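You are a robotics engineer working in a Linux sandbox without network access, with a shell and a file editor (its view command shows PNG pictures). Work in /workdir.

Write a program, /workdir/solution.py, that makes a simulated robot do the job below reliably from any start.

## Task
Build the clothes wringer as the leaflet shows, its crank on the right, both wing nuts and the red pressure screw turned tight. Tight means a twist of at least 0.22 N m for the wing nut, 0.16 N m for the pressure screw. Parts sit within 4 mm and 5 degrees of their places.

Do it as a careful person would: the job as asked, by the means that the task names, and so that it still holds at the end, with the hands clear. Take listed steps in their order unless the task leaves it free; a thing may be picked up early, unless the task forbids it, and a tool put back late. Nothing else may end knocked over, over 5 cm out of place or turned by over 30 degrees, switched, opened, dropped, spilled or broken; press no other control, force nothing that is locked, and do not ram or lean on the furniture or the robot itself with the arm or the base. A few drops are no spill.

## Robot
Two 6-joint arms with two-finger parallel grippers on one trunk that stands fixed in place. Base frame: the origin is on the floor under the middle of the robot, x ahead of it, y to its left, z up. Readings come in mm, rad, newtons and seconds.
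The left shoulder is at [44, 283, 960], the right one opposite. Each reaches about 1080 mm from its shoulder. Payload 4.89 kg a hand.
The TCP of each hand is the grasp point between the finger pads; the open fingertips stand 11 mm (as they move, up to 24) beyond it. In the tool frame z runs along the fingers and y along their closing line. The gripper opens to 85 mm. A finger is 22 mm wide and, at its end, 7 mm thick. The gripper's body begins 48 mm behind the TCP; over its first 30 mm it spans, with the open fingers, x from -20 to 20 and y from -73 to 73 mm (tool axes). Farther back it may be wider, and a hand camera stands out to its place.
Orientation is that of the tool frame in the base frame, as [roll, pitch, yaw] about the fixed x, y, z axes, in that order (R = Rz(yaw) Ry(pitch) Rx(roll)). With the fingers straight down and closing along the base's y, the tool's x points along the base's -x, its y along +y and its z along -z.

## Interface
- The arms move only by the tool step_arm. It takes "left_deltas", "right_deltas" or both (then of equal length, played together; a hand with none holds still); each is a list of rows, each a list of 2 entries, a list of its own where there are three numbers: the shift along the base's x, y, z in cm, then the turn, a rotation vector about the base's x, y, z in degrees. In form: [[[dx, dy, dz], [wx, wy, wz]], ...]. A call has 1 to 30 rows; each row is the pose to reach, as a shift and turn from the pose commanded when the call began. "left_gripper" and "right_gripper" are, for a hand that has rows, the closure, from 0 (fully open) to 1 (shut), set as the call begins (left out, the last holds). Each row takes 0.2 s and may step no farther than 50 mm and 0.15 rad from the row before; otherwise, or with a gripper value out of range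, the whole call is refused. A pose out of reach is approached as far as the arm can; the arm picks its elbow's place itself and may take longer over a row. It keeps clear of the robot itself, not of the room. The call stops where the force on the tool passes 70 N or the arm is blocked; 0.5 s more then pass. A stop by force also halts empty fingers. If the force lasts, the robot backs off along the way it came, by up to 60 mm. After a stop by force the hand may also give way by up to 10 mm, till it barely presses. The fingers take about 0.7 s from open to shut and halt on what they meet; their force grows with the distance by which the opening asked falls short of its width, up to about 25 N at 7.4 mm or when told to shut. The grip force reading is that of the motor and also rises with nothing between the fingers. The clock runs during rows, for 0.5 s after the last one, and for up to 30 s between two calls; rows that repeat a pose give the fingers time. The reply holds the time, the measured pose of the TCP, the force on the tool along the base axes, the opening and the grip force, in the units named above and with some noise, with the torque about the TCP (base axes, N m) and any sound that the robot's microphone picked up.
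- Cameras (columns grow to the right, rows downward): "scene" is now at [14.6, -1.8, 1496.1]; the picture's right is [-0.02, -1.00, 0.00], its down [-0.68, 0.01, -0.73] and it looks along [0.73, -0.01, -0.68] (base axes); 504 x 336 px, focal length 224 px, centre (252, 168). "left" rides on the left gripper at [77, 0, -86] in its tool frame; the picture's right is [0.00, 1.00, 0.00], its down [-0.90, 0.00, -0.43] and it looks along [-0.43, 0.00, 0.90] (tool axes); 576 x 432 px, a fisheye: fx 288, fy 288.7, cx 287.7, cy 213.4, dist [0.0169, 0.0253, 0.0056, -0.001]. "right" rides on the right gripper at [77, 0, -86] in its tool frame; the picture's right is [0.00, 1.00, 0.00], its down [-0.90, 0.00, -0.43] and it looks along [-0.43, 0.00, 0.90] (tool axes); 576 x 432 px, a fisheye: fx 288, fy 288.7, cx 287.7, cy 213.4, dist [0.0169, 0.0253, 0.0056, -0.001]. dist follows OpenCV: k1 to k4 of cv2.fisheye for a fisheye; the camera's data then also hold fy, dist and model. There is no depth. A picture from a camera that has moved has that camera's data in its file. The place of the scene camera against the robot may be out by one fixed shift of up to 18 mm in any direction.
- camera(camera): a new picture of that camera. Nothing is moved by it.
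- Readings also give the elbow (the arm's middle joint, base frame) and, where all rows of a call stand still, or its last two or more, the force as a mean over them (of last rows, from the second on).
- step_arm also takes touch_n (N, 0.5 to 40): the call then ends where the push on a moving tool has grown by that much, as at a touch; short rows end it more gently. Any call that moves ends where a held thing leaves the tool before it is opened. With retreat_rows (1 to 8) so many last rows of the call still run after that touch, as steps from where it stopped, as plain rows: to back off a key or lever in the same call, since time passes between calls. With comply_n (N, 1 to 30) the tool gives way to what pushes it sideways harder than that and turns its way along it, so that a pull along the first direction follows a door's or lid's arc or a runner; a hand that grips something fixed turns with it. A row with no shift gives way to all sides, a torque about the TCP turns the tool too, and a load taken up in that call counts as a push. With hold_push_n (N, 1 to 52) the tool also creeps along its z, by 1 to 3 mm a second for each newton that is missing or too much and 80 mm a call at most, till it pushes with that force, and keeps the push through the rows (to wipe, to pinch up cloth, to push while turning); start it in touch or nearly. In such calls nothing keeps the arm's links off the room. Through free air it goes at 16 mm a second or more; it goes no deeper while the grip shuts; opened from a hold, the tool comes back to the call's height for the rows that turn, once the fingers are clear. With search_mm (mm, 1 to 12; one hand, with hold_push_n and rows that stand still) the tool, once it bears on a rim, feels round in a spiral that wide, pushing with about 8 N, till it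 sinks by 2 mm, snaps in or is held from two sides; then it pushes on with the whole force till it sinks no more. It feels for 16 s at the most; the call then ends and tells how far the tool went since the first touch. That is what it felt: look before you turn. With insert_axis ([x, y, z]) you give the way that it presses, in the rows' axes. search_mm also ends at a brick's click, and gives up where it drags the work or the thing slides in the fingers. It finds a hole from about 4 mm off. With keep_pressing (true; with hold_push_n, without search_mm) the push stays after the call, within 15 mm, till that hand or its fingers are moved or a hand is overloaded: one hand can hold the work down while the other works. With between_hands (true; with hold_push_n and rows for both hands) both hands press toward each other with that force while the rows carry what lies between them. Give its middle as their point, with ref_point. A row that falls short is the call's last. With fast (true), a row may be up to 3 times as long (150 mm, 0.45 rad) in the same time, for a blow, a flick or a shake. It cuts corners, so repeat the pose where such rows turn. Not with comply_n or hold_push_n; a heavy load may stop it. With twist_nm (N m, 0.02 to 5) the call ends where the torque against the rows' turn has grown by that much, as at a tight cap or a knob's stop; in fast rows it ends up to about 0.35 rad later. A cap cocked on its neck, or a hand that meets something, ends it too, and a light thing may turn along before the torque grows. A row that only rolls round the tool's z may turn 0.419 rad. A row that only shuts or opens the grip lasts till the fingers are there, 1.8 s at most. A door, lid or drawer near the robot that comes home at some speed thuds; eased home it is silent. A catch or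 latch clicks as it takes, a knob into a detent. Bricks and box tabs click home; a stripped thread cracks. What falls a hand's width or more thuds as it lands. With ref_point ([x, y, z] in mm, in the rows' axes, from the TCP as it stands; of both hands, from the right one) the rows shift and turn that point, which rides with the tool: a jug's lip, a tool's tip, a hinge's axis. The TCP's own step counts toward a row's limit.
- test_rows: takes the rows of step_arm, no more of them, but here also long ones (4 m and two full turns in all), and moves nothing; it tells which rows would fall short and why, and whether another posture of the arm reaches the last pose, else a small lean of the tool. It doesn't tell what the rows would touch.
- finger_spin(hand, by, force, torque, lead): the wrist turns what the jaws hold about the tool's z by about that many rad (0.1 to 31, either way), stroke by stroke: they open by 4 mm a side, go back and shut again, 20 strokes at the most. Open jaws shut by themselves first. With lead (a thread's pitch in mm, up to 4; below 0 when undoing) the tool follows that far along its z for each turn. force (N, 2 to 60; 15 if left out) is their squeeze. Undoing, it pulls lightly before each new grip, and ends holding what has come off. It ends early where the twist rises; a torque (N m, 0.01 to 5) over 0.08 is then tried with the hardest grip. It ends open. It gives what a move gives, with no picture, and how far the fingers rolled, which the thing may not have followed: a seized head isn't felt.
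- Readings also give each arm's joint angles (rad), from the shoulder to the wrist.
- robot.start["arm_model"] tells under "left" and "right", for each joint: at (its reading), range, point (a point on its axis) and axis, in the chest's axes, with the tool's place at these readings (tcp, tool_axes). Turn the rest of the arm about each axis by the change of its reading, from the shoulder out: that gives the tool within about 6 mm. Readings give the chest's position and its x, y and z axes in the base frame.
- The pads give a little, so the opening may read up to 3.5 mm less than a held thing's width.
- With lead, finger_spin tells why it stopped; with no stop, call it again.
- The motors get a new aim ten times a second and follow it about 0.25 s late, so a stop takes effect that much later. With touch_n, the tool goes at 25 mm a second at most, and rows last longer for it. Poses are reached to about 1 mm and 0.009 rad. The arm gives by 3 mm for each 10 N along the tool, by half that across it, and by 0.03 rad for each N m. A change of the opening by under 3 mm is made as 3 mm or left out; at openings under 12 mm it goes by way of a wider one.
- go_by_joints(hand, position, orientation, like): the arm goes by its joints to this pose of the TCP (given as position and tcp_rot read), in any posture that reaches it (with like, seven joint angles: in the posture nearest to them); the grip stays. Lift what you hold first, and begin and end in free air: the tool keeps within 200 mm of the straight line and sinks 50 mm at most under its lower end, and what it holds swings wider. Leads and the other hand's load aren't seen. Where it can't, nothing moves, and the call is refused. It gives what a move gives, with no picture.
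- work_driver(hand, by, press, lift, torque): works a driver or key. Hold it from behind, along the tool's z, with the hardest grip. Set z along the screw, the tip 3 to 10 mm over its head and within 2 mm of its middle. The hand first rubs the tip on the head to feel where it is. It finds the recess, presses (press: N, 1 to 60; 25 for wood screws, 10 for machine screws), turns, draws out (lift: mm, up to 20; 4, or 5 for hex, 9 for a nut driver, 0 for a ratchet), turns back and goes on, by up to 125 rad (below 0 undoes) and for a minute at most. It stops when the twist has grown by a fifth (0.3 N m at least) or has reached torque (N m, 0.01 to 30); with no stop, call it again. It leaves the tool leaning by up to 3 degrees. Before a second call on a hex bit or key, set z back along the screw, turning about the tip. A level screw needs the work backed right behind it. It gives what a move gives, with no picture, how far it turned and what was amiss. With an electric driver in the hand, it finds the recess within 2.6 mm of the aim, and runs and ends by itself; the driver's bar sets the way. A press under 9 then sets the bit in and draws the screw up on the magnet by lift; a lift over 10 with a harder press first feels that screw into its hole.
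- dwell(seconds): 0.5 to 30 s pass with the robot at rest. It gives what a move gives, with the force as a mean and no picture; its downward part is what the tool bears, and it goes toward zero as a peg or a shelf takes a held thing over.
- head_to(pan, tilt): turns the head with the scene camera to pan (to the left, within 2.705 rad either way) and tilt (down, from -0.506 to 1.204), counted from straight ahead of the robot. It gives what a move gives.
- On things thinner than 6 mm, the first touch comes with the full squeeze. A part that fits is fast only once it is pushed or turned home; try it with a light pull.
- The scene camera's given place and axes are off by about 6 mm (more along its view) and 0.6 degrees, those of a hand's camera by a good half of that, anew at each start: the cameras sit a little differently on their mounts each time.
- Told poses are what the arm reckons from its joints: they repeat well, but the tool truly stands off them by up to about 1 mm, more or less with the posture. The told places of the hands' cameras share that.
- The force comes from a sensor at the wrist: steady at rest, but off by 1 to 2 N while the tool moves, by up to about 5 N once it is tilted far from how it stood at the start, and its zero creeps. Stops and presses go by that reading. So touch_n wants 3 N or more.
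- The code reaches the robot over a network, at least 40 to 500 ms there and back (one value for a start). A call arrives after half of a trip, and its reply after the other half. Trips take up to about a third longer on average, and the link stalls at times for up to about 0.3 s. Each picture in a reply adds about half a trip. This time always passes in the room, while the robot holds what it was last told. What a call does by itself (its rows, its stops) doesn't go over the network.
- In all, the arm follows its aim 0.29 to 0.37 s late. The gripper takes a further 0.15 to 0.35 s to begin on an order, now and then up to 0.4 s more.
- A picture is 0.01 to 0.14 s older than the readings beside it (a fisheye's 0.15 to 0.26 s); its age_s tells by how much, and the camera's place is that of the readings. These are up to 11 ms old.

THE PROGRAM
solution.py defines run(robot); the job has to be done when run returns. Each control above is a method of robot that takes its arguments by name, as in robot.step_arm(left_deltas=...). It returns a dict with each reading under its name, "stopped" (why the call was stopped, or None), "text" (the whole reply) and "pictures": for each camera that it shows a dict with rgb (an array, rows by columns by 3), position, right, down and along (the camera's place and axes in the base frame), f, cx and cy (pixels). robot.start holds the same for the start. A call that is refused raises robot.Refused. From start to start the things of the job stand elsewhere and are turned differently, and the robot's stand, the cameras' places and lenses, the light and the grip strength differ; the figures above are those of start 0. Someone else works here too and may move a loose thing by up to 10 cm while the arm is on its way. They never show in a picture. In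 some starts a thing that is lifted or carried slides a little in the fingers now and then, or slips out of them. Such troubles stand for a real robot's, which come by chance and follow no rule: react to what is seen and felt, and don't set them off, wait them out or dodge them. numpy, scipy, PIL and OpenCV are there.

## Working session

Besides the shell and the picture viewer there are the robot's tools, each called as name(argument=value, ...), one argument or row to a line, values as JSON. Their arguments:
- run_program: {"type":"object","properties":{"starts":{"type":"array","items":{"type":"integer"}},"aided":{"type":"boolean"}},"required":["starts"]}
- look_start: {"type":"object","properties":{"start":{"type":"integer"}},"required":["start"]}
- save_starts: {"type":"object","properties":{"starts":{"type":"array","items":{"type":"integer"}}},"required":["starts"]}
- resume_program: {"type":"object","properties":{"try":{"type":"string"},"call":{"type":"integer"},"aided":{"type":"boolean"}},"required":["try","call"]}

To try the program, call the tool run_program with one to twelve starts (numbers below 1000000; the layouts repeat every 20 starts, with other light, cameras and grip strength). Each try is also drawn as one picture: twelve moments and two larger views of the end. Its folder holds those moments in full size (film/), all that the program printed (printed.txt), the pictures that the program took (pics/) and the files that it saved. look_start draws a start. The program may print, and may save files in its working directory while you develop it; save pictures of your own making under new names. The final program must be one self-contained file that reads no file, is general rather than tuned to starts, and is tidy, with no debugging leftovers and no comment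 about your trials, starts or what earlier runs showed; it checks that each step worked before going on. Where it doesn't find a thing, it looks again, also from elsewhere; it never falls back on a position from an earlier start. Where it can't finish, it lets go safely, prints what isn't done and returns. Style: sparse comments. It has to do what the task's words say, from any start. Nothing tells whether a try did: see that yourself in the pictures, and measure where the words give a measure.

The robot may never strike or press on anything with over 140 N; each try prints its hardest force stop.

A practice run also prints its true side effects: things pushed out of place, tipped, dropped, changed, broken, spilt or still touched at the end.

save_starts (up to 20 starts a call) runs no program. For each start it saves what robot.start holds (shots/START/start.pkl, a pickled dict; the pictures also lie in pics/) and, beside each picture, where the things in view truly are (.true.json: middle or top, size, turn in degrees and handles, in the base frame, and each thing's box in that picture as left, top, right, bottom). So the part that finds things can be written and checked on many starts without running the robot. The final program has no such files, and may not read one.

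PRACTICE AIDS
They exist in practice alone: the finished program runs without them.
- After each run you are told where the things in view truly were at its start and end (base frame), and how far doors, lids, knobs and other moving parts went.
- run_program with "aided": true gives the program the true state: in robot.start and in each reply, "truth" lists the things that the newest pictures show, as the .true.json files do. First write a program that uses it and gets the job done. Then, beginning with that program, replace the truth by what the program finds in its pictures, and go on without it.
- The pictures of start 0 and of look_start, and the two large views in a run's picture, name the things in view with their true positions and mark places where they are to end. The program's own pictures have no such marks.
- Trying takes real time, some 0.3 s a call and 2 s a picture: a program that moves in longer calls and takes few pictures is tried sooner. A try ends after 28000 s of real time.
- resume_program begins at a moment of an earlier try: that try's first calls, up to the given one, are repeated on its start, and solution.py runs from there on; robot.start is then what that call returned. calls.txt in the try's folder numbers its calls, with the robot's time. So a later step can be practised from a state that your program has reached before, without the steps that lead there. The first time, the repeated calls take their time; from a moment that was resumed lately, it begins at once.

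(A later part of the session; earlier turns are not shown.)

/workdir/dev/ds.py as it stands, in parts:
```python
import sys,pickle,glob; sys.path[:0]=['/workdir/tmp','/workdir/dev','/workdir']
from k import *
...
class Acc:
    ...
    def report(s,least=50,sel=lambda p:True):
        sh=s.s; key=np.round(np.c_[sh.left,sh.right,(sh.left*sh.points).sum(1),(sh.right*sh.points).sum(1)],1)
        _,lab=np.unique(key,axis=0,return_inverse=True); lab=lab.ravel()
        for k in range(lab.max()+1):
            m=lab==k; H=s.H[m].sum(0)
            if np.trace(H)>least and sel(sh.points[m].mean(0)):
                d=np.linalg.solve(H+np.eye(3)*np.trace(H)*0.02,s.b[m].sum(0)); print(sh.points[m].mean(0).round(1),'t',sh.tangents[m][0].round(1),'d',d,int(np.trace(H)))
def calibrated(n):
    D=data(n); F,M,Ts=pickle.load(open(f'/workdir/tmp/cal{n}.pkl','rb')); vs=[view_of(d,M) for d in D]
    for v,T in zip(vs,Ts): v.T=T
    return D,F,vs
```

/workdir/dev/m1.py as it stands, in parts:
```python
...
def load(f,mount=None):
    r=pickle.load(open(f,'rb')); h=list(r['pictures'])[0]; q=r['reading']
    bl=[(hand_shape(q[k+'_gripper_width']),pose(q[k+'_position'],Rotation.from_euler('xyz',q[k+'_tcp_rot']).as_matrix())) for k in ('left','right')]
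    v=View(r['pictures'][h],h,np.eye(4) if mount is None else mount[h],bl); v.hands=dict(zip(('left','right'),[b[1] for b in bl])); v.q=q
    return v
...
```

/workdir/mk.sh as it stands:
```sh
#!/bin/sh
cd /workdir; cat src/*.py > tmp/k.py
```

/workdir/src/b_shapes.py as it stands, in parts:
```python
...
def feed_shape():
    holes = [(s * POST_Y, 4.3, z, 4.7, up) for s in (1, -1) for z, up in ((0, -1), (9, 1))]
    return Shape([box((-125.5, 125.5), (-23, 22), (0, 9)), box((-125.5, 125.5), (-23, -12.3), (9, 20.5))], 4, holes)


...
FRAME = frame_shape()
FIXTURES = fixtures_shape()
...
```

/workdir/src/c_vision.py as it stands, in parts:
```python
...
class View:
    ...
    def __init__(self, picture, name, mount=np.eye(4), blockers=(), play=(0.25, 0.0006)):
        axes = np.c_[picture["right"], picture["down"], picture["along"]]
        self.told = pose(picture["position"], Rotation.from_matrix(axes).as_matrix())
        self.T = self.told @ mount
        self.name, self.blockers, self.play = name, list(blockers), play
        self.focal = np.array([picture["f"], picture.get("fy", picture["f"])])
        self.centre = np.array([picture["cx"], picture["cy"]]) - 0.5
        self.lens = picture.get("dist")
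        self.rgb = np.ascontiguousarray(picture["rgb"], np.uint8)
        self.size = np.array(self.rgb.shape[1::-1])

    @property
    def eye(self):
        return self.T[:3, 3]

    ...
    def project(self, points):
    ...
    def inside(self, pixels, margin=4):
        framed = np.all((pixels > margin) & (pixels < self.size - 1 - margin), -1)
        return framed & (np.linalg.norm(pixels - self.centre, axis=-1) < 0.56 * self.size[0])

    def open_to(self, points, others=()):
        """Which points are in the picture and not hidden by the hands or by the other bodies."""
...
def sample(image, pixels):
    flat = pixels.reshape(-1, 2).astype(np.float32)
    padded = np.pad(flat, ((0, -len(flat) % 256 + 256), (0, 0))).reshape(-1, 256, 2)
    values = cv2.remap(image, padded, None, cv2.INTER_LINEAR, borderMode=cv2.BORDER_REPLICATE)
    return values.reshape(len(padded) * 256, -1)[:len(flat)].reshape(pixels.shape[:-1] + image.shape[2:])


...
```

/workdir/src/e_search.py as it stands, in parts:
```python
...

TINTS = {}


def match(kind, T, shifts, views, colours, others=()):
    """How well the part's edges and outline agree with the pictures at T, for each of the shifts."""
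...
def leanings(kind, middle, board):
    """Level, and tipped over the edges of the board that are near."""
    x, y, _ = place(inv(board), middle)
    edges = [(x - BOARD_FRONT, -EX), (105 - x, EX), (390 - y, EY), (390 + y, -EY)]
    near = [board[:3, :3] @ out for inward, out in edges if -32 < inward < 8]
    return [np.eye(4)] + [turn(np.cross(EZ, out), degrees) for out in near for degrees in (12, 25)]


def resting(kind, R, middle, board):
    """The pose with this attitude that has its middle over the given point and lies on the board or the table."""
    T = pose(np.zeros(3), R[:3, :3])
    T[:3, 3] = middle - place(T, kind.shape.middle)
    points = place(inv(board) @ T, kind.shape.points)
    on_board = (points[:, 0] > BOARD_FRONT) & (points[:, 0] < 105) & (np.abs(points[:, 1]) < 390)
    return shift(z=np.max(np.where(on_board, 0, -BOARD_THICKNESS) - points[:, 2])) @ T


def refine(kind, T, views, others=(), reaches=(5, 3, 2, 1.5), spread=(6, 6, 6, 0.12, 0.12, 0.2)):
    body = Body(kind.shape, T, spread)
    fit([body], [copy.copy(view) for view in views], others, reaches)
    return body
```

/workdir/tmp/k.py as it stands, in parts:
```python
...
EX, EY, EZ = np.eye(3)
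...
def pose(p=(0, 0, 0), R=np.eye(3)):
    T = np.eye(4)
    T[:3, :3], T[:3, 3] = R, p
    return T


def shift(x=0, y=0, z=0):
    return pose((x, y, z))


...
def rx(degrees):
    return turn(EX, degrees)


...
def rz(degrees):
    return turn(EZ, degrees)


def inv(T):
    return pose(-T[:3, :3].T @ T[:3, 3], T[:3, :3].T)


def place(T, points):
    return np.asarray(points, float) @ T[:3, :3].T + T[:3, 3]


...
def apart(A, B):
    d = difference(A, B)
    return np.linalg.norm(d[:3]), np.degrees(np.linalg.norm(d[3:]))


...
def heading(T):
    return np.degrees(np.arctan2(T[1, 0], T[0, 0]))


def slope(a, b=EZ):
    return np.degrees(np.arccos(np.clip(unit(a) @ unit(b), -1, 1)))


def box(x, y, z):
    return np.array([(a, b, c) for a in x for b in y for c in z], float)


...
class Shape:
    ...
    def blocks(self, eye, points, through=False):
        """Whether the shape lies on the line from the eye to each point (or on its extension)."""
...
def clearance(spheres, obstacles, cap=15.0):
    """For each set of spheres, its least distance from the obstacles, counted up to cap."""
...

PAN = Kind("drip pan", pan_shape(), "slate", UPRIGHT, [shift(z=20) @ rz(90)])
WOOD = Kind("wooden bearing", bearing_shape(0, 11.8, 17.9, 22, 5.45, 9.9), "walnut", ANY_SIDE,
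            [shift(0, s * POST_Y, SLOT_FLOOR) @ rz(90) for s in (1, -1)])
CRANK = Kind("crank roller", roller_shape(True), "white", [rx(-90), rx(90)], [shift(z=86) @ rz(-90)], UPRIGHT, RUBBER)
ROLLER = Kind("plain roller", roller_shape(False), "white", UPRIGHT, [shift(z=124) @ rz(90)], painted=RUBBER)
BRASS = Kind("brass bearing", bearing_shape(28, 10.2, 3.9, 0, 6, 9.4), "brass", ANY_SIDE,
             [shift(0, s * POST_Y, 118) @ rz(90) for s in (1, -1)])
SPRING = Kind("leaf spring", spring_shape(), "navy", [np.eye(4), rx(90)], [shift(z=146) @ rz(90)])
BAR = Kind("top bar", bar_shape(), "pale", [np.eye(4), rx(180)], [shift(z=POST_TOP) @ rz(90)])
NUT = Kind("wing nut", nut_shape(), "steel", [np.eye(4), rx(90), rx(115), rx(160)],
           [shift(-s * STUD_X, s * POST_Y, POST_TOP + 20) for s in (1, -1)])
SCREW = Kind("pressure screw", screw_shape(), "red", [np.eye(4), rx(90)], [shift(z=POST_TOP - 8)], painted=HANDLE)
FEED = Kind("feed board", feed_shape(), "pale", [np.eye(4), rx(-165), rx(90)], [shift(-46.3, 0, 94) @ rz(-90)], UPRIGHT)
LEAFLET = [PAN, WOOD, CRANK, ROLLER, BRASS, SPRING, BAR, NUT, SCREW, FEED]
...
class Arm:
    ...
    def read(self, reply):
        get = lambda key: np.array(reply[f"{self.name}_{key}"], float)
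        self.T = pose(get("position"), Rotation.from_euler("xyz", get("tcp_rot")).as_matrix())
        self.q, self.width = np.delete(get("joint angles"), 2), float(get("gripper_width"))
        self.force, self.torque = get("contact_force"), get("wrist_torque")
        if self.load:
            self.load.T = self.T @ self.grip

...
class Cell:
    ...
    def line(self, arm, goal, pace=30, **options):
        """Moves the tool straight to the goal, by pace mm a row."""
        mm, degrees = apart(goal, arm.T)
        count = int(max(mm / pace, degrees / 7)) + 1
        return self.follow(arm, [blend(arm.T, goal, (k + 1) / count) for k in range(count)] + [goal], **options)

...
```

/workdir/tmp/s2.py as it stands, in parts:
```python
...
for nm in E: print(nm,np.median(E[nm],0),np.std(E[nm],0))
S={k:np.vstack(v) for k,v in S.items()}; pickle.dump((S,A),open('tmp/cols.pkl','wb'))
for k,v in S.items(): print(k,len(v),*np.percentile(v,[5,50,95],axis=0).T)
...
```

View /workdir/tmp/a.png

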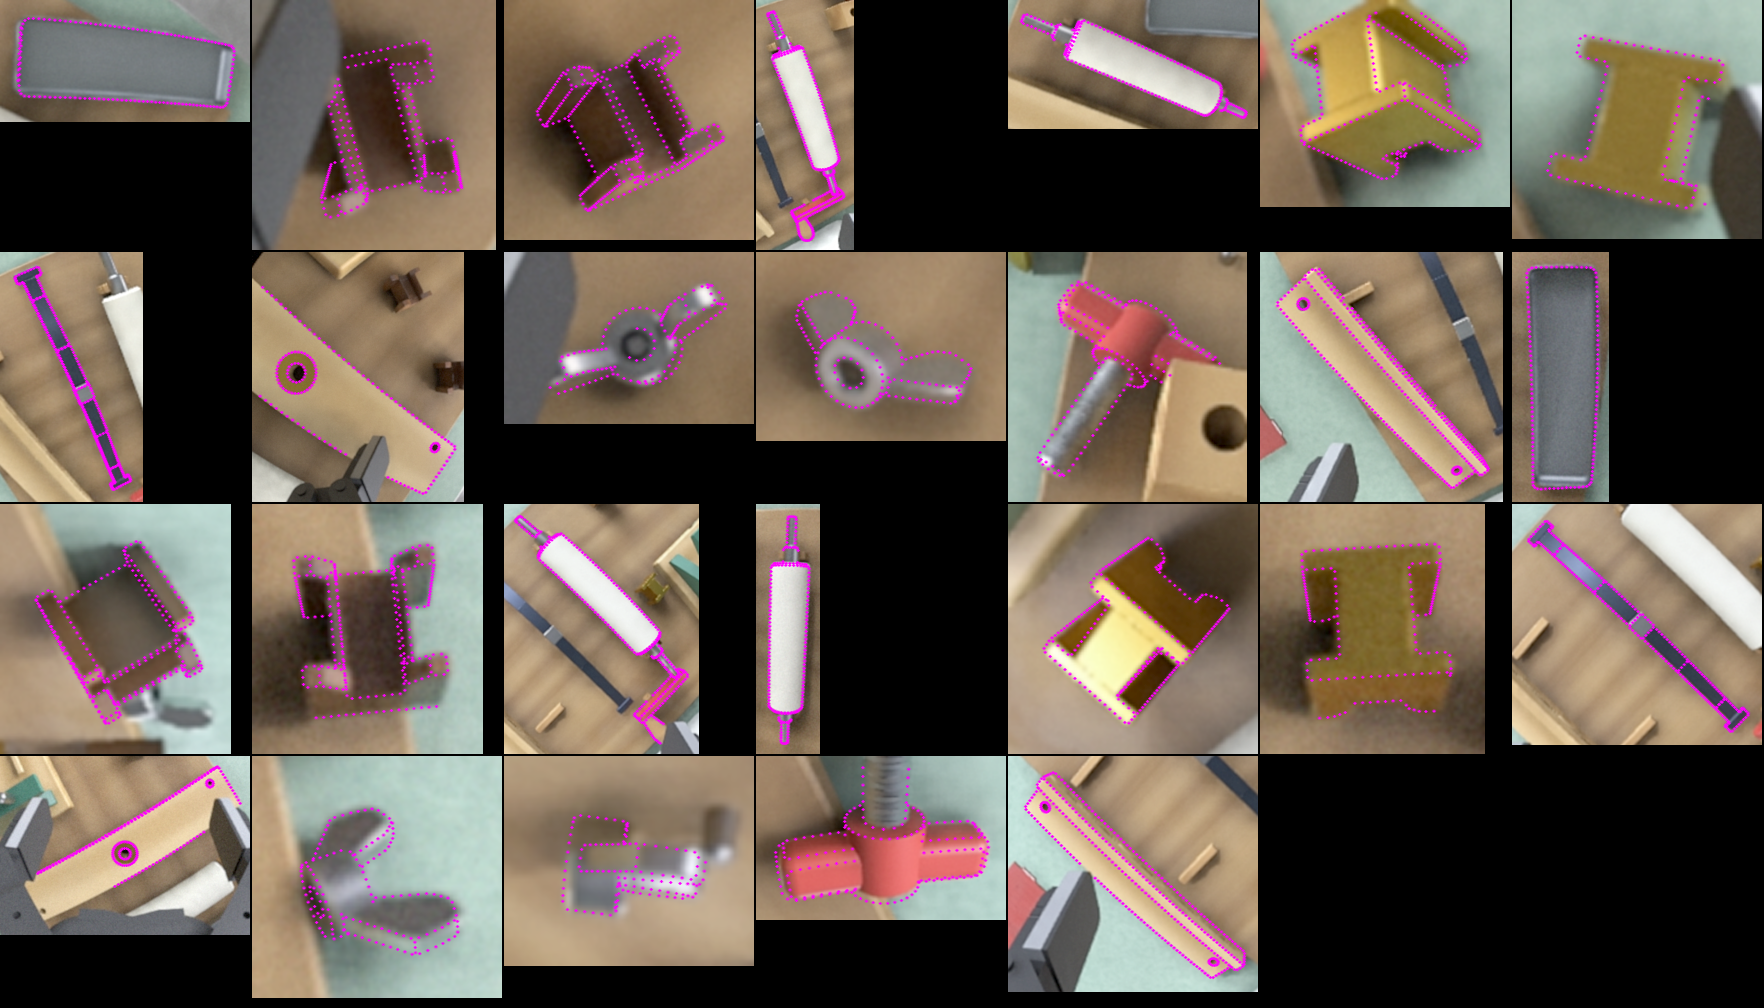

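```bash
cd /workdir && cat > tmp/q.py <<'E'
import sys; sys.path[:0]=['/workdir/dev']
from ds import *
import io,contextlib,re
S,A=pickle.load(open('tmp/cols.pkl','rb'))
for nm,least in (('drip pan',400),('leaf spring',250),('feed board',200),('top bar',500),('pressure screw',250),('crank roller',300),('wooden bearing',900),('brass bearing',1200)):
    print(nm); f=io.StringIO()
    with contextlib.redirect_stdout(f): A[nm].report(least,lambda p:p[0]>-1 and (p[1]>-1 or nm=='feed board'))
    for l in f.getvalue().splitlines():
        d=np.array(re.findall(r'd \[(.*)\]',l)[0].split(),float)
        if np.abs(d).max()>0.2: print('  ',l)
E
python3 tmp/q.py
```

```text
drip pan
leaf spring
   [ 0.   6.7 16.5] t [-1.  0.  0.] d [ 0.   -0.09 -0.27] 315
   [ 0.   6.7 22.4] t [ 1.  0. -0.] d [-0.02  0.01 -0.31] 531
   [36.   6.7 20.4] t [ 1.   0.  -0.1] d [-0.04  0.01 -0.31] 355
   [128.   0.   3.] t [0. 1. 0.] d [-0.15 -0.    0.3 ] 343
feed board
   [  0.  -23.   20.5] t [-1.  0.  0.] d [-0.   -0.24 -0.13] 1772
   [  0.  -12.3   9. ] t [-1.  0.  0.] d [-0.   -0.45 -0.2 ] 645
   [ 0. 22.  0.] t [-1.  0.  0.] d [-0.   -0.2   0.45] 855
   [  0.  -12.3  20.5] t [1. 0. 0.] d [ 0.   -0.01 -0.3 ] 1792
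   [ 0. 22.  9.] t [1. 0. 0.] d [-0.    0.41 -0.58] 1761
top bar
pressure screw
   [ 4.8  0.  18. ] t [ 0.  0. -1.] d [-0.1   0.21  0.  ] 916
crank roller
   [  0.  -0. -19.] t [-1.  0.  0.] d [ 0.   -0.72 -0.03] 326
   [ 0.  0. 19.] t [-1.  0.  0.] d [0.   0.23 0.26] 584
   [  0.    3.7 -18.6] t [-1.  0.  0.] d [ 0.    0.11 -0.46] 605
wooden bearing
   [ 0.   5.5 22. ] t [-1.  0.  0.] d [-0.    0.37 -0.01] 2046
   [ 0.   9.9 22. ] t [1. 0. 0.] d [-0.   -0.24  0.05] 1008
   [0.  6.9 0. ] t [-1.  0.  0.] d [-0.   -0.06  0.23] 929
brass bearing
```

```bash
cd /workdir && sed -i 's/box((-125.5, 125.5), (-23, 22), (0, 9)), box((-125.5, 125.5), (-23, -12.3), (9, 20.5))/box((-125.5, 125.5), (-23, 22.4), (0, 8.7)), box((-125.5, 125.5), (-23, -12.5), (8.7, 20.4))/; s/for z, up in ((0, -1), (9, 1))\]/for z, up in ((0, -1), (8.7, 1))]/' src/b_shapes.py && python3 - <<'E'
s=open('src/e_search.py').read()
s=s.replace('TINTS = {}\n','''# For each colour, the middle and the spread of its tints.
TINTS = {"board": ((0.01, 0.01, -0.03), (0.035, 0.05, 0.2)), "shade": ((-0.05, -0.05, -0.55), (0.05, 0.08, 0.35)),
         "table": ((-0.39, -0.25, 0.4), (0.035, 0.035, 0.3)), "pale": ((-0.04, 0.04, 0.38), (0.04, 0.06, 0.17)),
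         "walnut": ((0.14, -0.02, -0.7), (0.09, 0.12, 0.45)), "brass": ((0.03, 0.7, -0.45), (0.13, 0.28, 0.5)),
         "red": ((0.67, -0.25, -0.25), (0.15, 0.1, 0.4)), "steel": ((-0.22, -0.31, 0.1), (0.055, 0.07, 0.45)),
         "white": ((-0.22, -0.27, 0.68), (0.03, 0.04, 0.15)), "slate": ((-0.29, -0.36, -0.18), (0.04, 0.05, 0.22)),
         "navy": ((-0.31, -0.48, -0.75), (0.07, 0.1, 0.4)), "green": ((-0.68, -0.12, -0.4), (0.13, 0.06, 0.3))}
GREYS = ("steel", "white", "slate", "navy")


def colour_map(view, board, colour):
    """For each pixel, the chance that it shows this colour; None where the view shows too little of the board."""
    if view.likely is None:
        tints = view.tints(board)
        if tints is None:
            return None
        view.likely = {name: (1 + (((tints - np.float32(middle)) / np.float32(spread)) ** 2).sum(2) / 4) ** -3.5
                       / np.float32(np.prod(spread)) for name, (middle, spread) in TINTS.items()}
    rivals = [name for name in TINTS if name == colour or name not in GREYS or colour != "steel"]
    return view.likely[colour] / (sum(view.likely[name] for name in rivals) + 0.3)
''')
s+='''

def seeds(kind, views, board, known, count):
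    """The likeliest places and headings of a part, from the pictures laid over each other on the table."""
    step = 3
    xs, ys = np.arange(-300, 130, step), np.arange(-560, 560, step)
    height = kind.painted.half[1] if kind.colour == "white" else 8
    grid = place(board, box(xs, ys, [height + 4]))
    total, weight = 0, 0.02
    for view in views:
        colour = colour_map(view, board, kind.colour)
        if colour is not None:
            sight, pixels = view.eye - grid, view.project(grid)
            w = (300 * sight[:, 2] / (sight * sight).sum(1)) ** 2 * sample(view.clear, pixels) * view.inside(pixels)
            total, weight = total + w * sample(colour, pixels), weight + w
    evidence = np.float32(total / weight + np.zeros(len(grid)))
    for shape, T in known:
        evidence[clearance(np.c_[grid, np.ones(len(grid))][:, None], [(shape, T)], 3) < 3] = 0
    evidence = evidence.reshape(len(xs), len(ys))
    reach = int(np.linalg.norm(kind.shape.half) / step) + 5
    scores, headings = [], np.arange(0, 180, 3 if kind.long else 30)
    lying = kind.rests[0 if kind.long else 1]
    for degrees in headings:
        cells = np.rint(place(rz(degrees) @ lying, kind.painted.points - kind.painted.middle)[:, 1::-1] / step)
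        inner = cv2.fillConvexPoly(np.zeros((2 * reach + 1,) * 2, np.float32),
                                   cv2.convexHull(np.int32(cells) + reach), 1)
        outer = cv2.dilate(inner, np.ones((9, 9))) - cv2.dilate(inner, np.ones((3, 3)))
        scores.append(cv2.filter2D(evidence, -1, inner / inner.sum() - 0.8 * outer / outer.sum()))
    scores, best, found = np.array(scores), np.max(scores, 0), []
    for _ in range(count):
        i, j = np.unravel_index(best.argmax(), best.shape)
        found.append((best[i, j], place(board, (xs[i], ys[j], height)), heading(board) + headings[scores[:, i, j].argmax()]))
        cv2.circle(best, (int(j), int(i)), 8, -1, -1)
    return found


def best_views(views, point, others, count):
    views = [view for view in views if view.open_to(point[None] + 12 * EZ, others)[0]]
    return sorted(views, key=lambda view: np.sum((view.eye - point) ** 2) ** 1.5 / max(view.eye[2] - point[2], 1) ** 0.5)[:count]


def examine(kind, spot, yaw, views, board, others):
    """Tries the attitudes that a part may have at a spot; returns the best one's score and pose."""
    views = best_views(views, spot, others, 5 if kind.long else 3)
    colours = [colour_map(view, board, kind.colour) for view in views]
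    turns = 180 * (3 - len(kind.twins))
    if kind.long:
        rolls = (0,) if kind.colour == "white" else (0, -16, 16)
        attitudes = [rz(yaw + k) @ rx(roll) @ rest for k in range(0, turns, 180) for roll in rolls for rest in kind.rests]
        shifts = box((-6, -3, 0, 3, 6), (-6, -3, 0, 3, 6), (-2, 3, 8))
    else:
        attitudes = [lean @ rz(k) @ rest for lean in leanings(kind, spot, board) for rest in kind.rests
                     for k in range(0, turns if abs(rest[2, 2]) > 0.99 else 360, 15)]
        shifts = box((-7.5, -5, -2.5, 0, 2.5, 5, 7.5), (-7.5, -5, -2.5, 0, 2.5, 5, 7.5), (-2, 2))
    tried = []
    for R in attitudes:
        T = resting(kind, R, spot, board)
        scores = match(kind, T, shifts, views, colours, others)
        tried.append((scores.max(), shift(*shifts[scores.argmax()]) @ T))
    tried.sort(key=lambda t: -t[0])
    fitted = [refine(kind, T, views, others, (6, 3, 2) if kind.long else (3, 2)) for _, T in tried[:5]]
    return max(((match(kind, body.T, np.zeros((1, 3)), views, colours, others)[0] + body.support, body.T)
                for body in fitted), key=lambda t: t[0])
'''
s=s.replace("T[:3, 3] = middle - place(T, kind.shape.middle)","T[:3, 3] = middle - place(T, kind.painted.middle)")
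open('src/e_search.py','w').write(s)
s=open('src/c_vision.py').read()
s=s.replace("        self.size = np.array(self.rgb.shape[1::-1])\n","        self.size, self.likely = np.array(self.rgb.shape[1::-1]), None\n")
open('src/c_vision.py','w').write(s)
E
./mk.sh; cat > tmp/s3.py <<'E'
import sys,time; sys.path[:0]=['/workdir/dev']
from ds import *; import tool,dv
KN={k.name:k for k in LEAFLET}
def err(k,T,G):
    E=[]
    for g in G:
        if g[0]==k.name:
            for tw in k.twins:
                a=apart(T@tw,g[1])[1] if k is not ROLLER else min(slope(T[:3,0],g[1][:3,0]),slope(-T[:3,0],g[1][:3,0]))
                E.append((np.linalg.norm(place(T,k.shape.middle)-place(g[1],k.shape.middle)),a))
    return min(E,key=lambda e:e[0]+e[1]/10)
if __name__=='__main__':
  for n in map(int,sys.argv[1:]):
    D,F,vs=calibrated(n); G=pickle.load(open(f'tmp/gt{n}.pkl','rb')); B=F@shift(z=-1.2); known=[(FRAME,F),(FIXTURES,B)]; t0=time.time(); line=[]
    for k in (CRANK,ROLLER,PAN,SPRING,BAR,FEED,SCREW,BRASS,WOOD,NUT):
        S=seeds(k,vs[:12],B,known,len(k.seats)+1+(k in(CRANK,BAR)))
        line.append(k.name[:5]+' '+' '.join('%.2f/%.0f'%(s,min(np.linalg.norm((p-place(g[1],KN[g[0]].painted.middle))[:2]) for g in G if g[0]==k.name)) for s,p,y in S))
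        known+=[(k.shape,g[1]) for g in G if g[0]==k.name]
    print(n,round(time.time()-t0),' | '.join(line),flush=True)
E
export OMP_NUM_THREADS=1 OPENBLAS_NUM_THREADS=1; python3 tmp/s3.py $(seq 0 9) >tmp/oa & python3 tmp/s3.py $(seq 10 19) > tmp/ob; wait; cat tmp/oa tmp/ob | sed 's/0\././g'
```

```text
0 5 crank .85/2 .80/515 .67/29 | plain .80/2 .66/22 | drip  .68/4 .54/24 | leaf  .30/7 .27/31 | top b .72/2 .63/23 .62/26 | feed  .53/4 .47/26 | press .74/1 .65/487 | brass .65/4 .64/4 .11/23 | woode .55/3 .50/1 .24/272 | wing  .52/198 .51/1 .48/360
1 5 crank .85/479 .77/4 .66/480 | plain .85/2 .66/25 | drip  .79/0 .65/24 | leaf  .28/4 .25/31 | top b .65/2 .59/25 .59/24 | feed  .51/9 .45/29 | press .61/1 .52/290 | brass .74/3 .68/2 .16/21 | woode .66/2 .58/3 .22/272 | wing  .58/481 .55/430 .54/205
2 5 crank .84/479 .82/1 .66/28 | plain .84/1 .65/26 | drip  .75/2 .61/23 | leaf  .33/9 .29/33 | top b .69/3 .62/588 .61/27 | feed  .65/6 .56/19 | press .73/4 .66/501 | brass .73/1 .65/2 .14/26 | woode .54/3 .27/8 .24/366 | wing  .59/182 .59/157 .58/208
3 5 crank .77/4 .74/480 .59/23 | plain .74/2 .57/25 | drip  .73/4 .60/22 | leaf  .30/3 .26/25 | top b .68/3 .59/149 .58/25 | feed  .58/4 .51/29 | press .67/2 .66/478 | brass .73/2 .71/1 .14/22 | woode .59/2 .37/6 .35/217 | wing  .61/343 .58/321 .57/300
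4 5 crank .84/480 .77/1 .65/480 | plain .84/1 .65/26 | drip  .71/4 .59/21 | leaf  .27/3 .25/30 | top b .65/1 .58/24 .56/27 | feed  .55/14 .51/11 | press .74/529 .59/2 | brass .74/1 .71/2 .15/23 | woode .62/3 .56/6 .31/242 | wing  .55/574 .54/340 .53/406
5 5 crank .83/476 .80/1 .65/480 | plain .83/4 .65/22 | drip  .76/2 .63/23 | leaf  .30/6 .26/18 | top b .66/8 .65/587 .58/582 | feed  .68/2 .62/27 | press .61/491 .57/2 | brass .79/2 .65/1 .11/24 | woode .61/2 .59/0 .31/195 | wing  .49/120 .48/405 .48/121
6 5 crank .86/479 .85/5 .68/480 | plain .86/1 .68/26 | drip  .78/2 .63/23 | leaf  .29/0 .26/24 | top b .66/6 .58/19 .56/548 | feed  .57/4 .49/27 | press .67/453 .65/1 | brass .64/3 .63/1 .14/405 | woode .62/2 .54/2 .28/305 | wing  .62/317 .61/259 .60/285
7 5 crank .87/4 .85/481 .68/31 | plain .85/1 .65/26 | drip  .77/1 .62/25 | leaf  .33/5 .30/29 | top b .68/3 .61/23 .61/27 | feed  .59/3 .52/25 | press .70/1 .53/448 | brass .73/0 .71/3 .11/25 | woode .56/5 .46/7 .24/249 | wing  .59/356 .53/327 .53/398
8 5 crank .86/1 .85/480 .68/28 | plain .85/2 .66/25 | drip  .73/1 .62/25 | leaf  .29/9 .26/33 | top b .64/6 .60/555 .58/23 | feed  .64/2 .56/23 | press .66/3 .54/421 | brass .68/3 .61/0 .07/24 | woode .64/4 .62/4 .21/349 | wing  .55/319 .54/307 .53/354
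9 5 crank .81/1 .79/479 .70/268 | plain .79/1 .70/674 | drip  .74/4 .61/24 | leaf  .30/7 .27/30 | top b .66/4 .58/25 .58/26 | feed  .56/1 .49/25 | press .57/351 .56/420 | brass .69/1 .66/1 .09/25 | woode .60/5 .57/1 .24/281 | wing  .68/486 .61/467 .60/215
10 5 crank .83/4 .81/479 .65/31 | plain .81/2 .63/25 | drip  .75/4 .60/26 | leaf  .30/9 .27/33 | top b .68/3 .61/26 .60/28 | feed  .50/1 .43/26 | press .73/1 .54/351 | brass .76/2 .67/0 .10/24 | woode .61/4 .56/2 .22/218 | wing  .58/540 .57/455 .53/302
11 5 crank .79/4 .72/480 .62/23 | plain .72/2 .57/25 | drip  .50/2 .45/23 | leaf  .29/13 .27/36 | top b .64/574 .61/3 .59/570 | feed  .69/3 .62/28 | press .69/2 .64/408 | brass .64/1 .64/4 .21/21 | woode .58/7 .57/6 .35/197 | wing  .60/416 .59/195 .58/217
12 5 crank .86/479 .81/4 .66/480 | plain .86/1 .66/26 | drip  .76/2 .62/23 | leaf  .30/3 .26/23 | top b .69/2 .61/26 .60/28 | feed  .63/4 .55/35 | press .74/2 .63/409 | brass .65/0 .64/3 .14/427 | woode .40/6 .32/339 .24/3 | wing  .67/455 .63/419 .56/545
13 5 crank .80/1 .79/480 .64/28 | plain .79/2 .62/22 | drip  .71/2 .59/25 | leaf  .25/7 .23/31 | top b .66/5 .58/25 .58/24 | feed  .56/1 .50/24 | press .74/2 .54/365 | brass .75/2 .63/4 .06/23 | woode .62/3 .58/2 .29/253 | wing  .54/126 .54/326 .53/115
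14 5 crank .79/2 .73/476 .63/29 | plain .73/4 .61/22 | drip  .65/2 .56/23 | leaf  .29/1 .25/25 | top b .63/2 .56/27 .54/27 | feed  .49/2 .43/23 | press .64/489 .56/3 | brass .73/2 .73/3 .14/21 | woode .51/4 .38/8 .32/352 | wing  .57/147 .56/225 .54/516
15 5 crank .83/1 .82/479 .66/28 | plain .82/1 .65/23 | drip  .78/3 .63/23 | leaf  .30/4 .26/28 | top b .69/2 .60/27 .59/27 | feed  .57/2 .49/24 | press .70/557 .70/2 | brass .77/2 .64/3 .12/23 | woode .54/9 .31/347 .23/4 | wing  .62/530 .58/234 .55/212
16 5 crank .72/2 .66/476 .57/29 | plain .66/4 .54/22 | drip  .60/1 .50/24 | leaf  .32/7 .28/34 | top b .56/2 .51/27 .49/528 | feed  .50/1 .44/24 | press .59/2 .56/413 | brass .72/3 .65/2 .09/22 | woode .63/5 .43/8 .33/319 | wing  .61/360 .51/335 .49/380
17 5 crank .83/1 .80/479 .66/28 | plain .80/2 .63/23 | drip  .69/4 .58/24 | leaf  .29/5 .26/30 | top b .64/5 .57/23 .56/547 | feed  .56/3 .49/29 | press .72/2 .63/481 | brass .72/1 .70/1 .15/476 | woode .34/2 .31/4 .27/298 | wing  .61/510 .59/432 .54/484
18 5 crank .82/5 .81/479 .64/480 | plain .81/1 .64/26 | drip  .76/3 .62/26 | leaf  .27/0 .24/24 | top b .66/6 .58/22 .56/32 | feed  .59/3 .52/24 | press .65/3 .62/454 | brass .64/4 .55/1 .15/460 | woode .58/2 .39/375 .28/6 | wing  .65/385 .61/350 .59/327
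19 5 crank .83/494 .79/1 .66/492 | plain .83/4 .66/20 | drip  .62/3 .54/28 | leaf  .30/6 .27/33 | top b .65/2 .57/24 .57/25 | feed  .47/2 .43/30 | press .62/442 .61/523 | brass .70/2 .63/3 .17/22 | woode .63/1 .39/4 .35/155 | wing  .60/510 .60/453 .58/217
```

```bash
cd /workdir && python3 - <<'E'
s=open('src/e_search.py').read()
old=s[s.index('def seeds('):s.index('def best_views')]
new='''def footprint(shape, T, points):
    """Which of the points lie straight under or over the shape."""
    middle, back = place(T, shape.middle), inv(T)
    under = np.abs(points - middle)[:, :2].max(1) < np.linalg.norm(shape.half)
    under[under] = shape.blocks(place(back, middle + 1e4 * EZ), place(back, points[under]), True)
    return under


def mosaic(views, board, grid, colours):
    """How much of these colours the pictures show at the points of the grid; near and steep views count most."""
    total, weight = np.zeros(len(grid)), 0.02
    for view in views:
        if colour_map(view, board, colours[0]) is not None:
            sight, pixels = view.eye - grid, view.project(grid)
            w = (300 * sight[:, 2] / (sight * sight).sum(1)) ** 2 * sample(view.clear, pixels) * view.inside(pixels)
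            total, weight = total + w * sample(sum(colour_map(view, board, c) for c in colours), pixels), weight + w
    return np.float32(total / weight)


def seeds(kind, views, board, known, count):
    """The likeliest places and headings of a part, from the pictures laid over each other on the table."""
    step, height = 3, 22 if kind.colour == "white" else 10
    xs, ys = np.arange(-295, 130, step), np.arange(-560, 560, step)
    grid = place(board, box(xs, ys, [height]))
    taken = np.any([footprint(shape, T, grid) for shape, T in known], 0).reshape(len(xs), -1)
    taken = cv2.dilate(np.float32(taken), np.ones((3, 3)))
    evidence = mosaic(views, board, grid, [kind.colour]).reshape(taken.shape) * (1 - taken)
    ground = mosaic(views, board, grid - height * EZ, ["board", "shade", "table"]).reshape(taken.shape)
    ground = np.maximum(ground, 0.8 * taken)
    reach = int(np.linalg.norm(kind.shape.half) / step) + 6
    cells, lying = np.arange(-reach, reach + 1) * step, kind.rests[0 if kind.long else 1]
    outline = footprint(kind.painted, lying @ shift(*-kind.painted.middle), box(cells, cells, [0]))
    outline = np.float32(outline).reshape(len(cells), -1)
    scores, headings = [], np.arange(0, 180, 3 if kind.long else 30)
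    for degrees in headings:
        inner = cv2.warpAffine(outline, cv2.getRotationMatrix2D((reach, reach), int(degrees), 1), outline.shape)
        outer = cv2.dilate(inner, np.ones((9, 9))) - cv2.dilate(inner, np.ones((3, 3)))
        stands_out = cv2.filter2D(evidence, -1, inner / inner.sum() - 0.8 * outer / outer.sum())
        scores.append(stands_out * cv2.filter2D(ground, -1, outer / outer.sum()) ** (0.5 if kind.long else 2))
    scores, best, found = np.array(scores), np.max(scores, 0), []
    for _ in range(count):
        i, j = np.unravel_index(best.argmax(), best.shape)
        yaw = heading(board) + headings[scores[:, i, j].argmax()]
        found.append((best[i, j], place(board, (xs[i], ys[j], height)), yaw))
        cv2.circle(best, (int(j), int(i)), 22 if kind.long else 8, -1, -1)
    return found


'''
s=s.replace(old,new).replace("tints = view.tints(board)\n        if tints is None:\n            return None","tints = view.tints(board)\n        if tints is None:\n            return None")
open('src/e_search.py','w').write(s)
E
./mk.sh; export OMP_NUM_THREADS=1 OPENBLAS_NUM_THREADS=1; python3 tmp/s3.py $(seq 0 9) >tmp/oa & python3 tmp/s3.py $(seq 10 19) > tmp/ob; wait; cat tmp/oa tmp/ob | sed 's/0\././g' | sed 's/crank.*| drip/drip/'
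```

```text
0 9 drip  .66/3 .38/68 | leaf  .45/2 .30/71 | top b .42/565 .41/5 .36/150 | feed  .42/7 .29/129 | press .38/4 .25/436 | brass .44/3 .34/3 .06/23 | woode .37/3 .32/2 .14/278 | wing  .48/0 .46/2 .14/260
1 9 drip  .75/4 .44/68 | leaf  .36/7 .27/71 | top b .38/11 .36/69 .33/554 | feed  .32/12 .27/68 | press .34/2 .20/272 | brass .39/3 .25/4 .09/21 | woode .37/1 .32/2 .13/270 | wing  .46/2 .41/2 .38/434
2 9 drip  .63/2 .38/66 | leaf  .49/7 .32/62 | top b .55/591 .40/9 .37/611 | feed  .55/3 .37/67 | press .38/502 .35/527 | brass .31/6 .27/4 .07/21 | woode .39/4 .21/3 .13/372 | wing  .41/1 .38/1 .24/446
3 9 drip  .63/3 .37/68 | leaf  .42/1 .28/66 | top b .54/574 .49/6 .45/130 | feed  .54/2 .37/69 | press .40/0 .27/394 | brass .36/1 .32/2 .07/22 | woode .34/1 .27/1 .20/288 | wing  .37/536 .36/509 .23/7
4 9 drip  .63/2 .37/65 | leaf  .39/7 .29/76 | top b .56/582 .42/5 .39/566 | feed  .56/2 .39/70 | press .45/532 .43/1 | brass .34/1 .28/0 .08/23 | woode .41/2 .38/4 .15/250 | wing  .40/2 .37/339 .36/312
5 10 drip  .69/1 .42/65 | leaf  .43/4 .28/65 | top b .56/587 .45/603 .40/578 | feed  .55/1 .44/66 | press .39/1 .19/316 | brass .34/3 .28/3 .06/21 | woode .43/2 .41/4 .17/201 | wing  .40/3 .31/397 .26/373
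6 10 drip  .72/4 .42/67 | leaf  .44/1 .30/68 | top b .45/548 .38/8 .34/71 | feed  .45/4 .34/70 | press .39/2 .25/392 | brass .44/1 .37/3 .06/24 | woode .43/1 .38/4 .18/308 | wing  .40/438 .30/518 .30/2
7 10 drip  .65/1 .39/68 | leaf  .48/3 .32/69 | top b .43/549 .39/7 .36/73 | feed  .41/3 .35/70 | press .28/3 .24/282 | brass .44/5 .37/3 .07/21 | woode .38/5 .24/3 .13/106 | wing  .27/9 .24/10 .22/322
8 10 drip  .64/1 .41/67 | leaf  .47/7 .34/76 | top b .57/558 .38/571 .37/550 | feed  .56/3 .39/91 | press .35/3 .17/310 | brass .39/1 .39/1 .04/24 | woode .43/6 .39/4 .13/214 | wing  .49/3 .40/221 .39/162
9 9 drip  .60/4 .37/64 | leaf  .42/4 .28/73 | top b .43/553 .42/6 .36/70 | feed  .43/2 .34/140 | press .18/263 .18/499 | brass .44/1 .42/3 .04/25 | woode .38/7 .33/3 .16/301 | wing  .55/481 .47/462 .41/444
10 9 drip  .64/3 .38/66 | leaf  .48/4 .34/73 | top b .45/600 .38/10 .36/72 | feed  .45/2 .31/70 | press .39/3 .23/161 | brass .40/1 .33/4 .07/22 | woode .45/3 .38/2 .14/92 | wing  .36/1 .36/539 .29/410
11 9 drip  .42/5 .27/67 | leaf  .45/7 .32/76 | top b .58/574 .45/590 .43/566 | feed  .58/2 .46/70 | press .30/407 .28/2 | brass .35/2 .21/0 .08/23 | woode .37/5 .35/8 .24/104 | wing  .41/455 .36/436 .35/417
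12 10 drip  .64/2 .38/66 | leaf  .42/0 .27/69 | top b .56/594 .44/561 .39/11 | feed  .56/4 .43/73 | press .34/448 .28/398 | brass .37/2 .30/1 .07/23 | woode .33/1 .22/1 .16/340 | wing  .50/2 .40/542 .39/454
13 8 drip  .60/3 .34/70 | leaf  .37/5 .25/71 | top b .51/587 .36/593 .36/8 | feed  .50/1 .36/67 | press .30/5 .15/221 | brass .44/3 .37/1 .04/25 | woode .41/4 .38/2 .20/254 | wing  .41/1 .37/2 .35/465
14 9 drip  .58/2 .35/67 | leaf  .42/2 .28/67 | top b .53/604 .38/10 .37/597 | feed  .53/3 .36/69 | press .37/3 .33/488 | brass .34/3 .24/2 .06/21 | woode .28/3 .24/4 .23/304 | wing  .38/573 .36/547 .34/521
15 9 drip  .66/3 .39/68 | leaf  .44/1 .30/65 | top b .59/611 .40/7 .37/614 | feed  .60/3 .38/67 | press .34/560 .34/3 | brass .38/1 .36/2 .09/22 | woode .34/8 .20/3 .18/349 | wing  .37/6 .31/487 .24/510
16 10 drip  .48/1 .30/67 | leaf  .45/2 .29/71 | top b .42/528 .37/566 .33/543 | feed  .43/1 .35/130 | press .40/2 .17/308 | brass .34/2 .24/3 .05/21 | woode .35/4 .29/4 .21/320 | wing  .27/2 .26/478 .21/12
17 10 drip  .60/1 .36/70 | leaf  .43/3 .29/72 | top b .37/547 .36/7 .31/72 | feed  .36/4 .30/69 | press .35/3 .22/486 | brass .38/3 .35/2 .08/25 | woode .29/2 .26/3 .19/345 | wing  .48/508 .39/485 .37/4
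18 9 drip  .68/3 .41/65 | leaf  .40/1 .26/65 | top b .52/603 .40/8 .37/635 | feed  .53/2 .38/67 | press .36/2 .32/487 | brass .45/2 .38/2 .05/24 | woode .42/3 .22/378 .21/3 | wing  .33/345 .31/315 .30/369
19 9 drip  .54/1 .35/67 | leaf  .46/7 .32/76 | top b .37/8 .37/540 .33/69 | feed  .37/2 .26/110 | press .30/2 .29/441 | brass .30/3 .29/2 .06/23 | woode .32/1 .28/3 .19/161 | wing  .48/509 .43/489 .37/0
```

```bash
cd /workdir && cat > tmp/q.py <<'E'
import sys; sys.path[:0]=['/workdir/dev']
from ds import *; import tool
ims=[]
for n in (18,9,14,11):
    D,F,vs=calibrated(n); B=F@shift(z=-1.2)
    xs, ys = np.arange(130,-330,-2), np.arange(560,-560,-2); g=place(B,box(xs,ys,[6]))
    f=lambda c:mosaic(vs[:12],B,g,c).reshape(len(xs),-1)
    ims.append(np.uint8(255*np.dstack([f(['steel']),f(['table'])+0.5*f(['board','shade']),f(['red'])]).clip(0,1)))
    v=vs[2]; ims.append(sample(v.rgb,v.project(g)).reshape(len(xs),-1,3)[...,::-1]); v=vs[7]; ims.append(sample(v.rgb,v.project(g)).reshape(len(xs),-1,3)[...,::-1])
cv2.imwrite('tmp/a.png',tool.grid(ims,3))
E
python3 tmp/q.py
```

```text
(no output)
```

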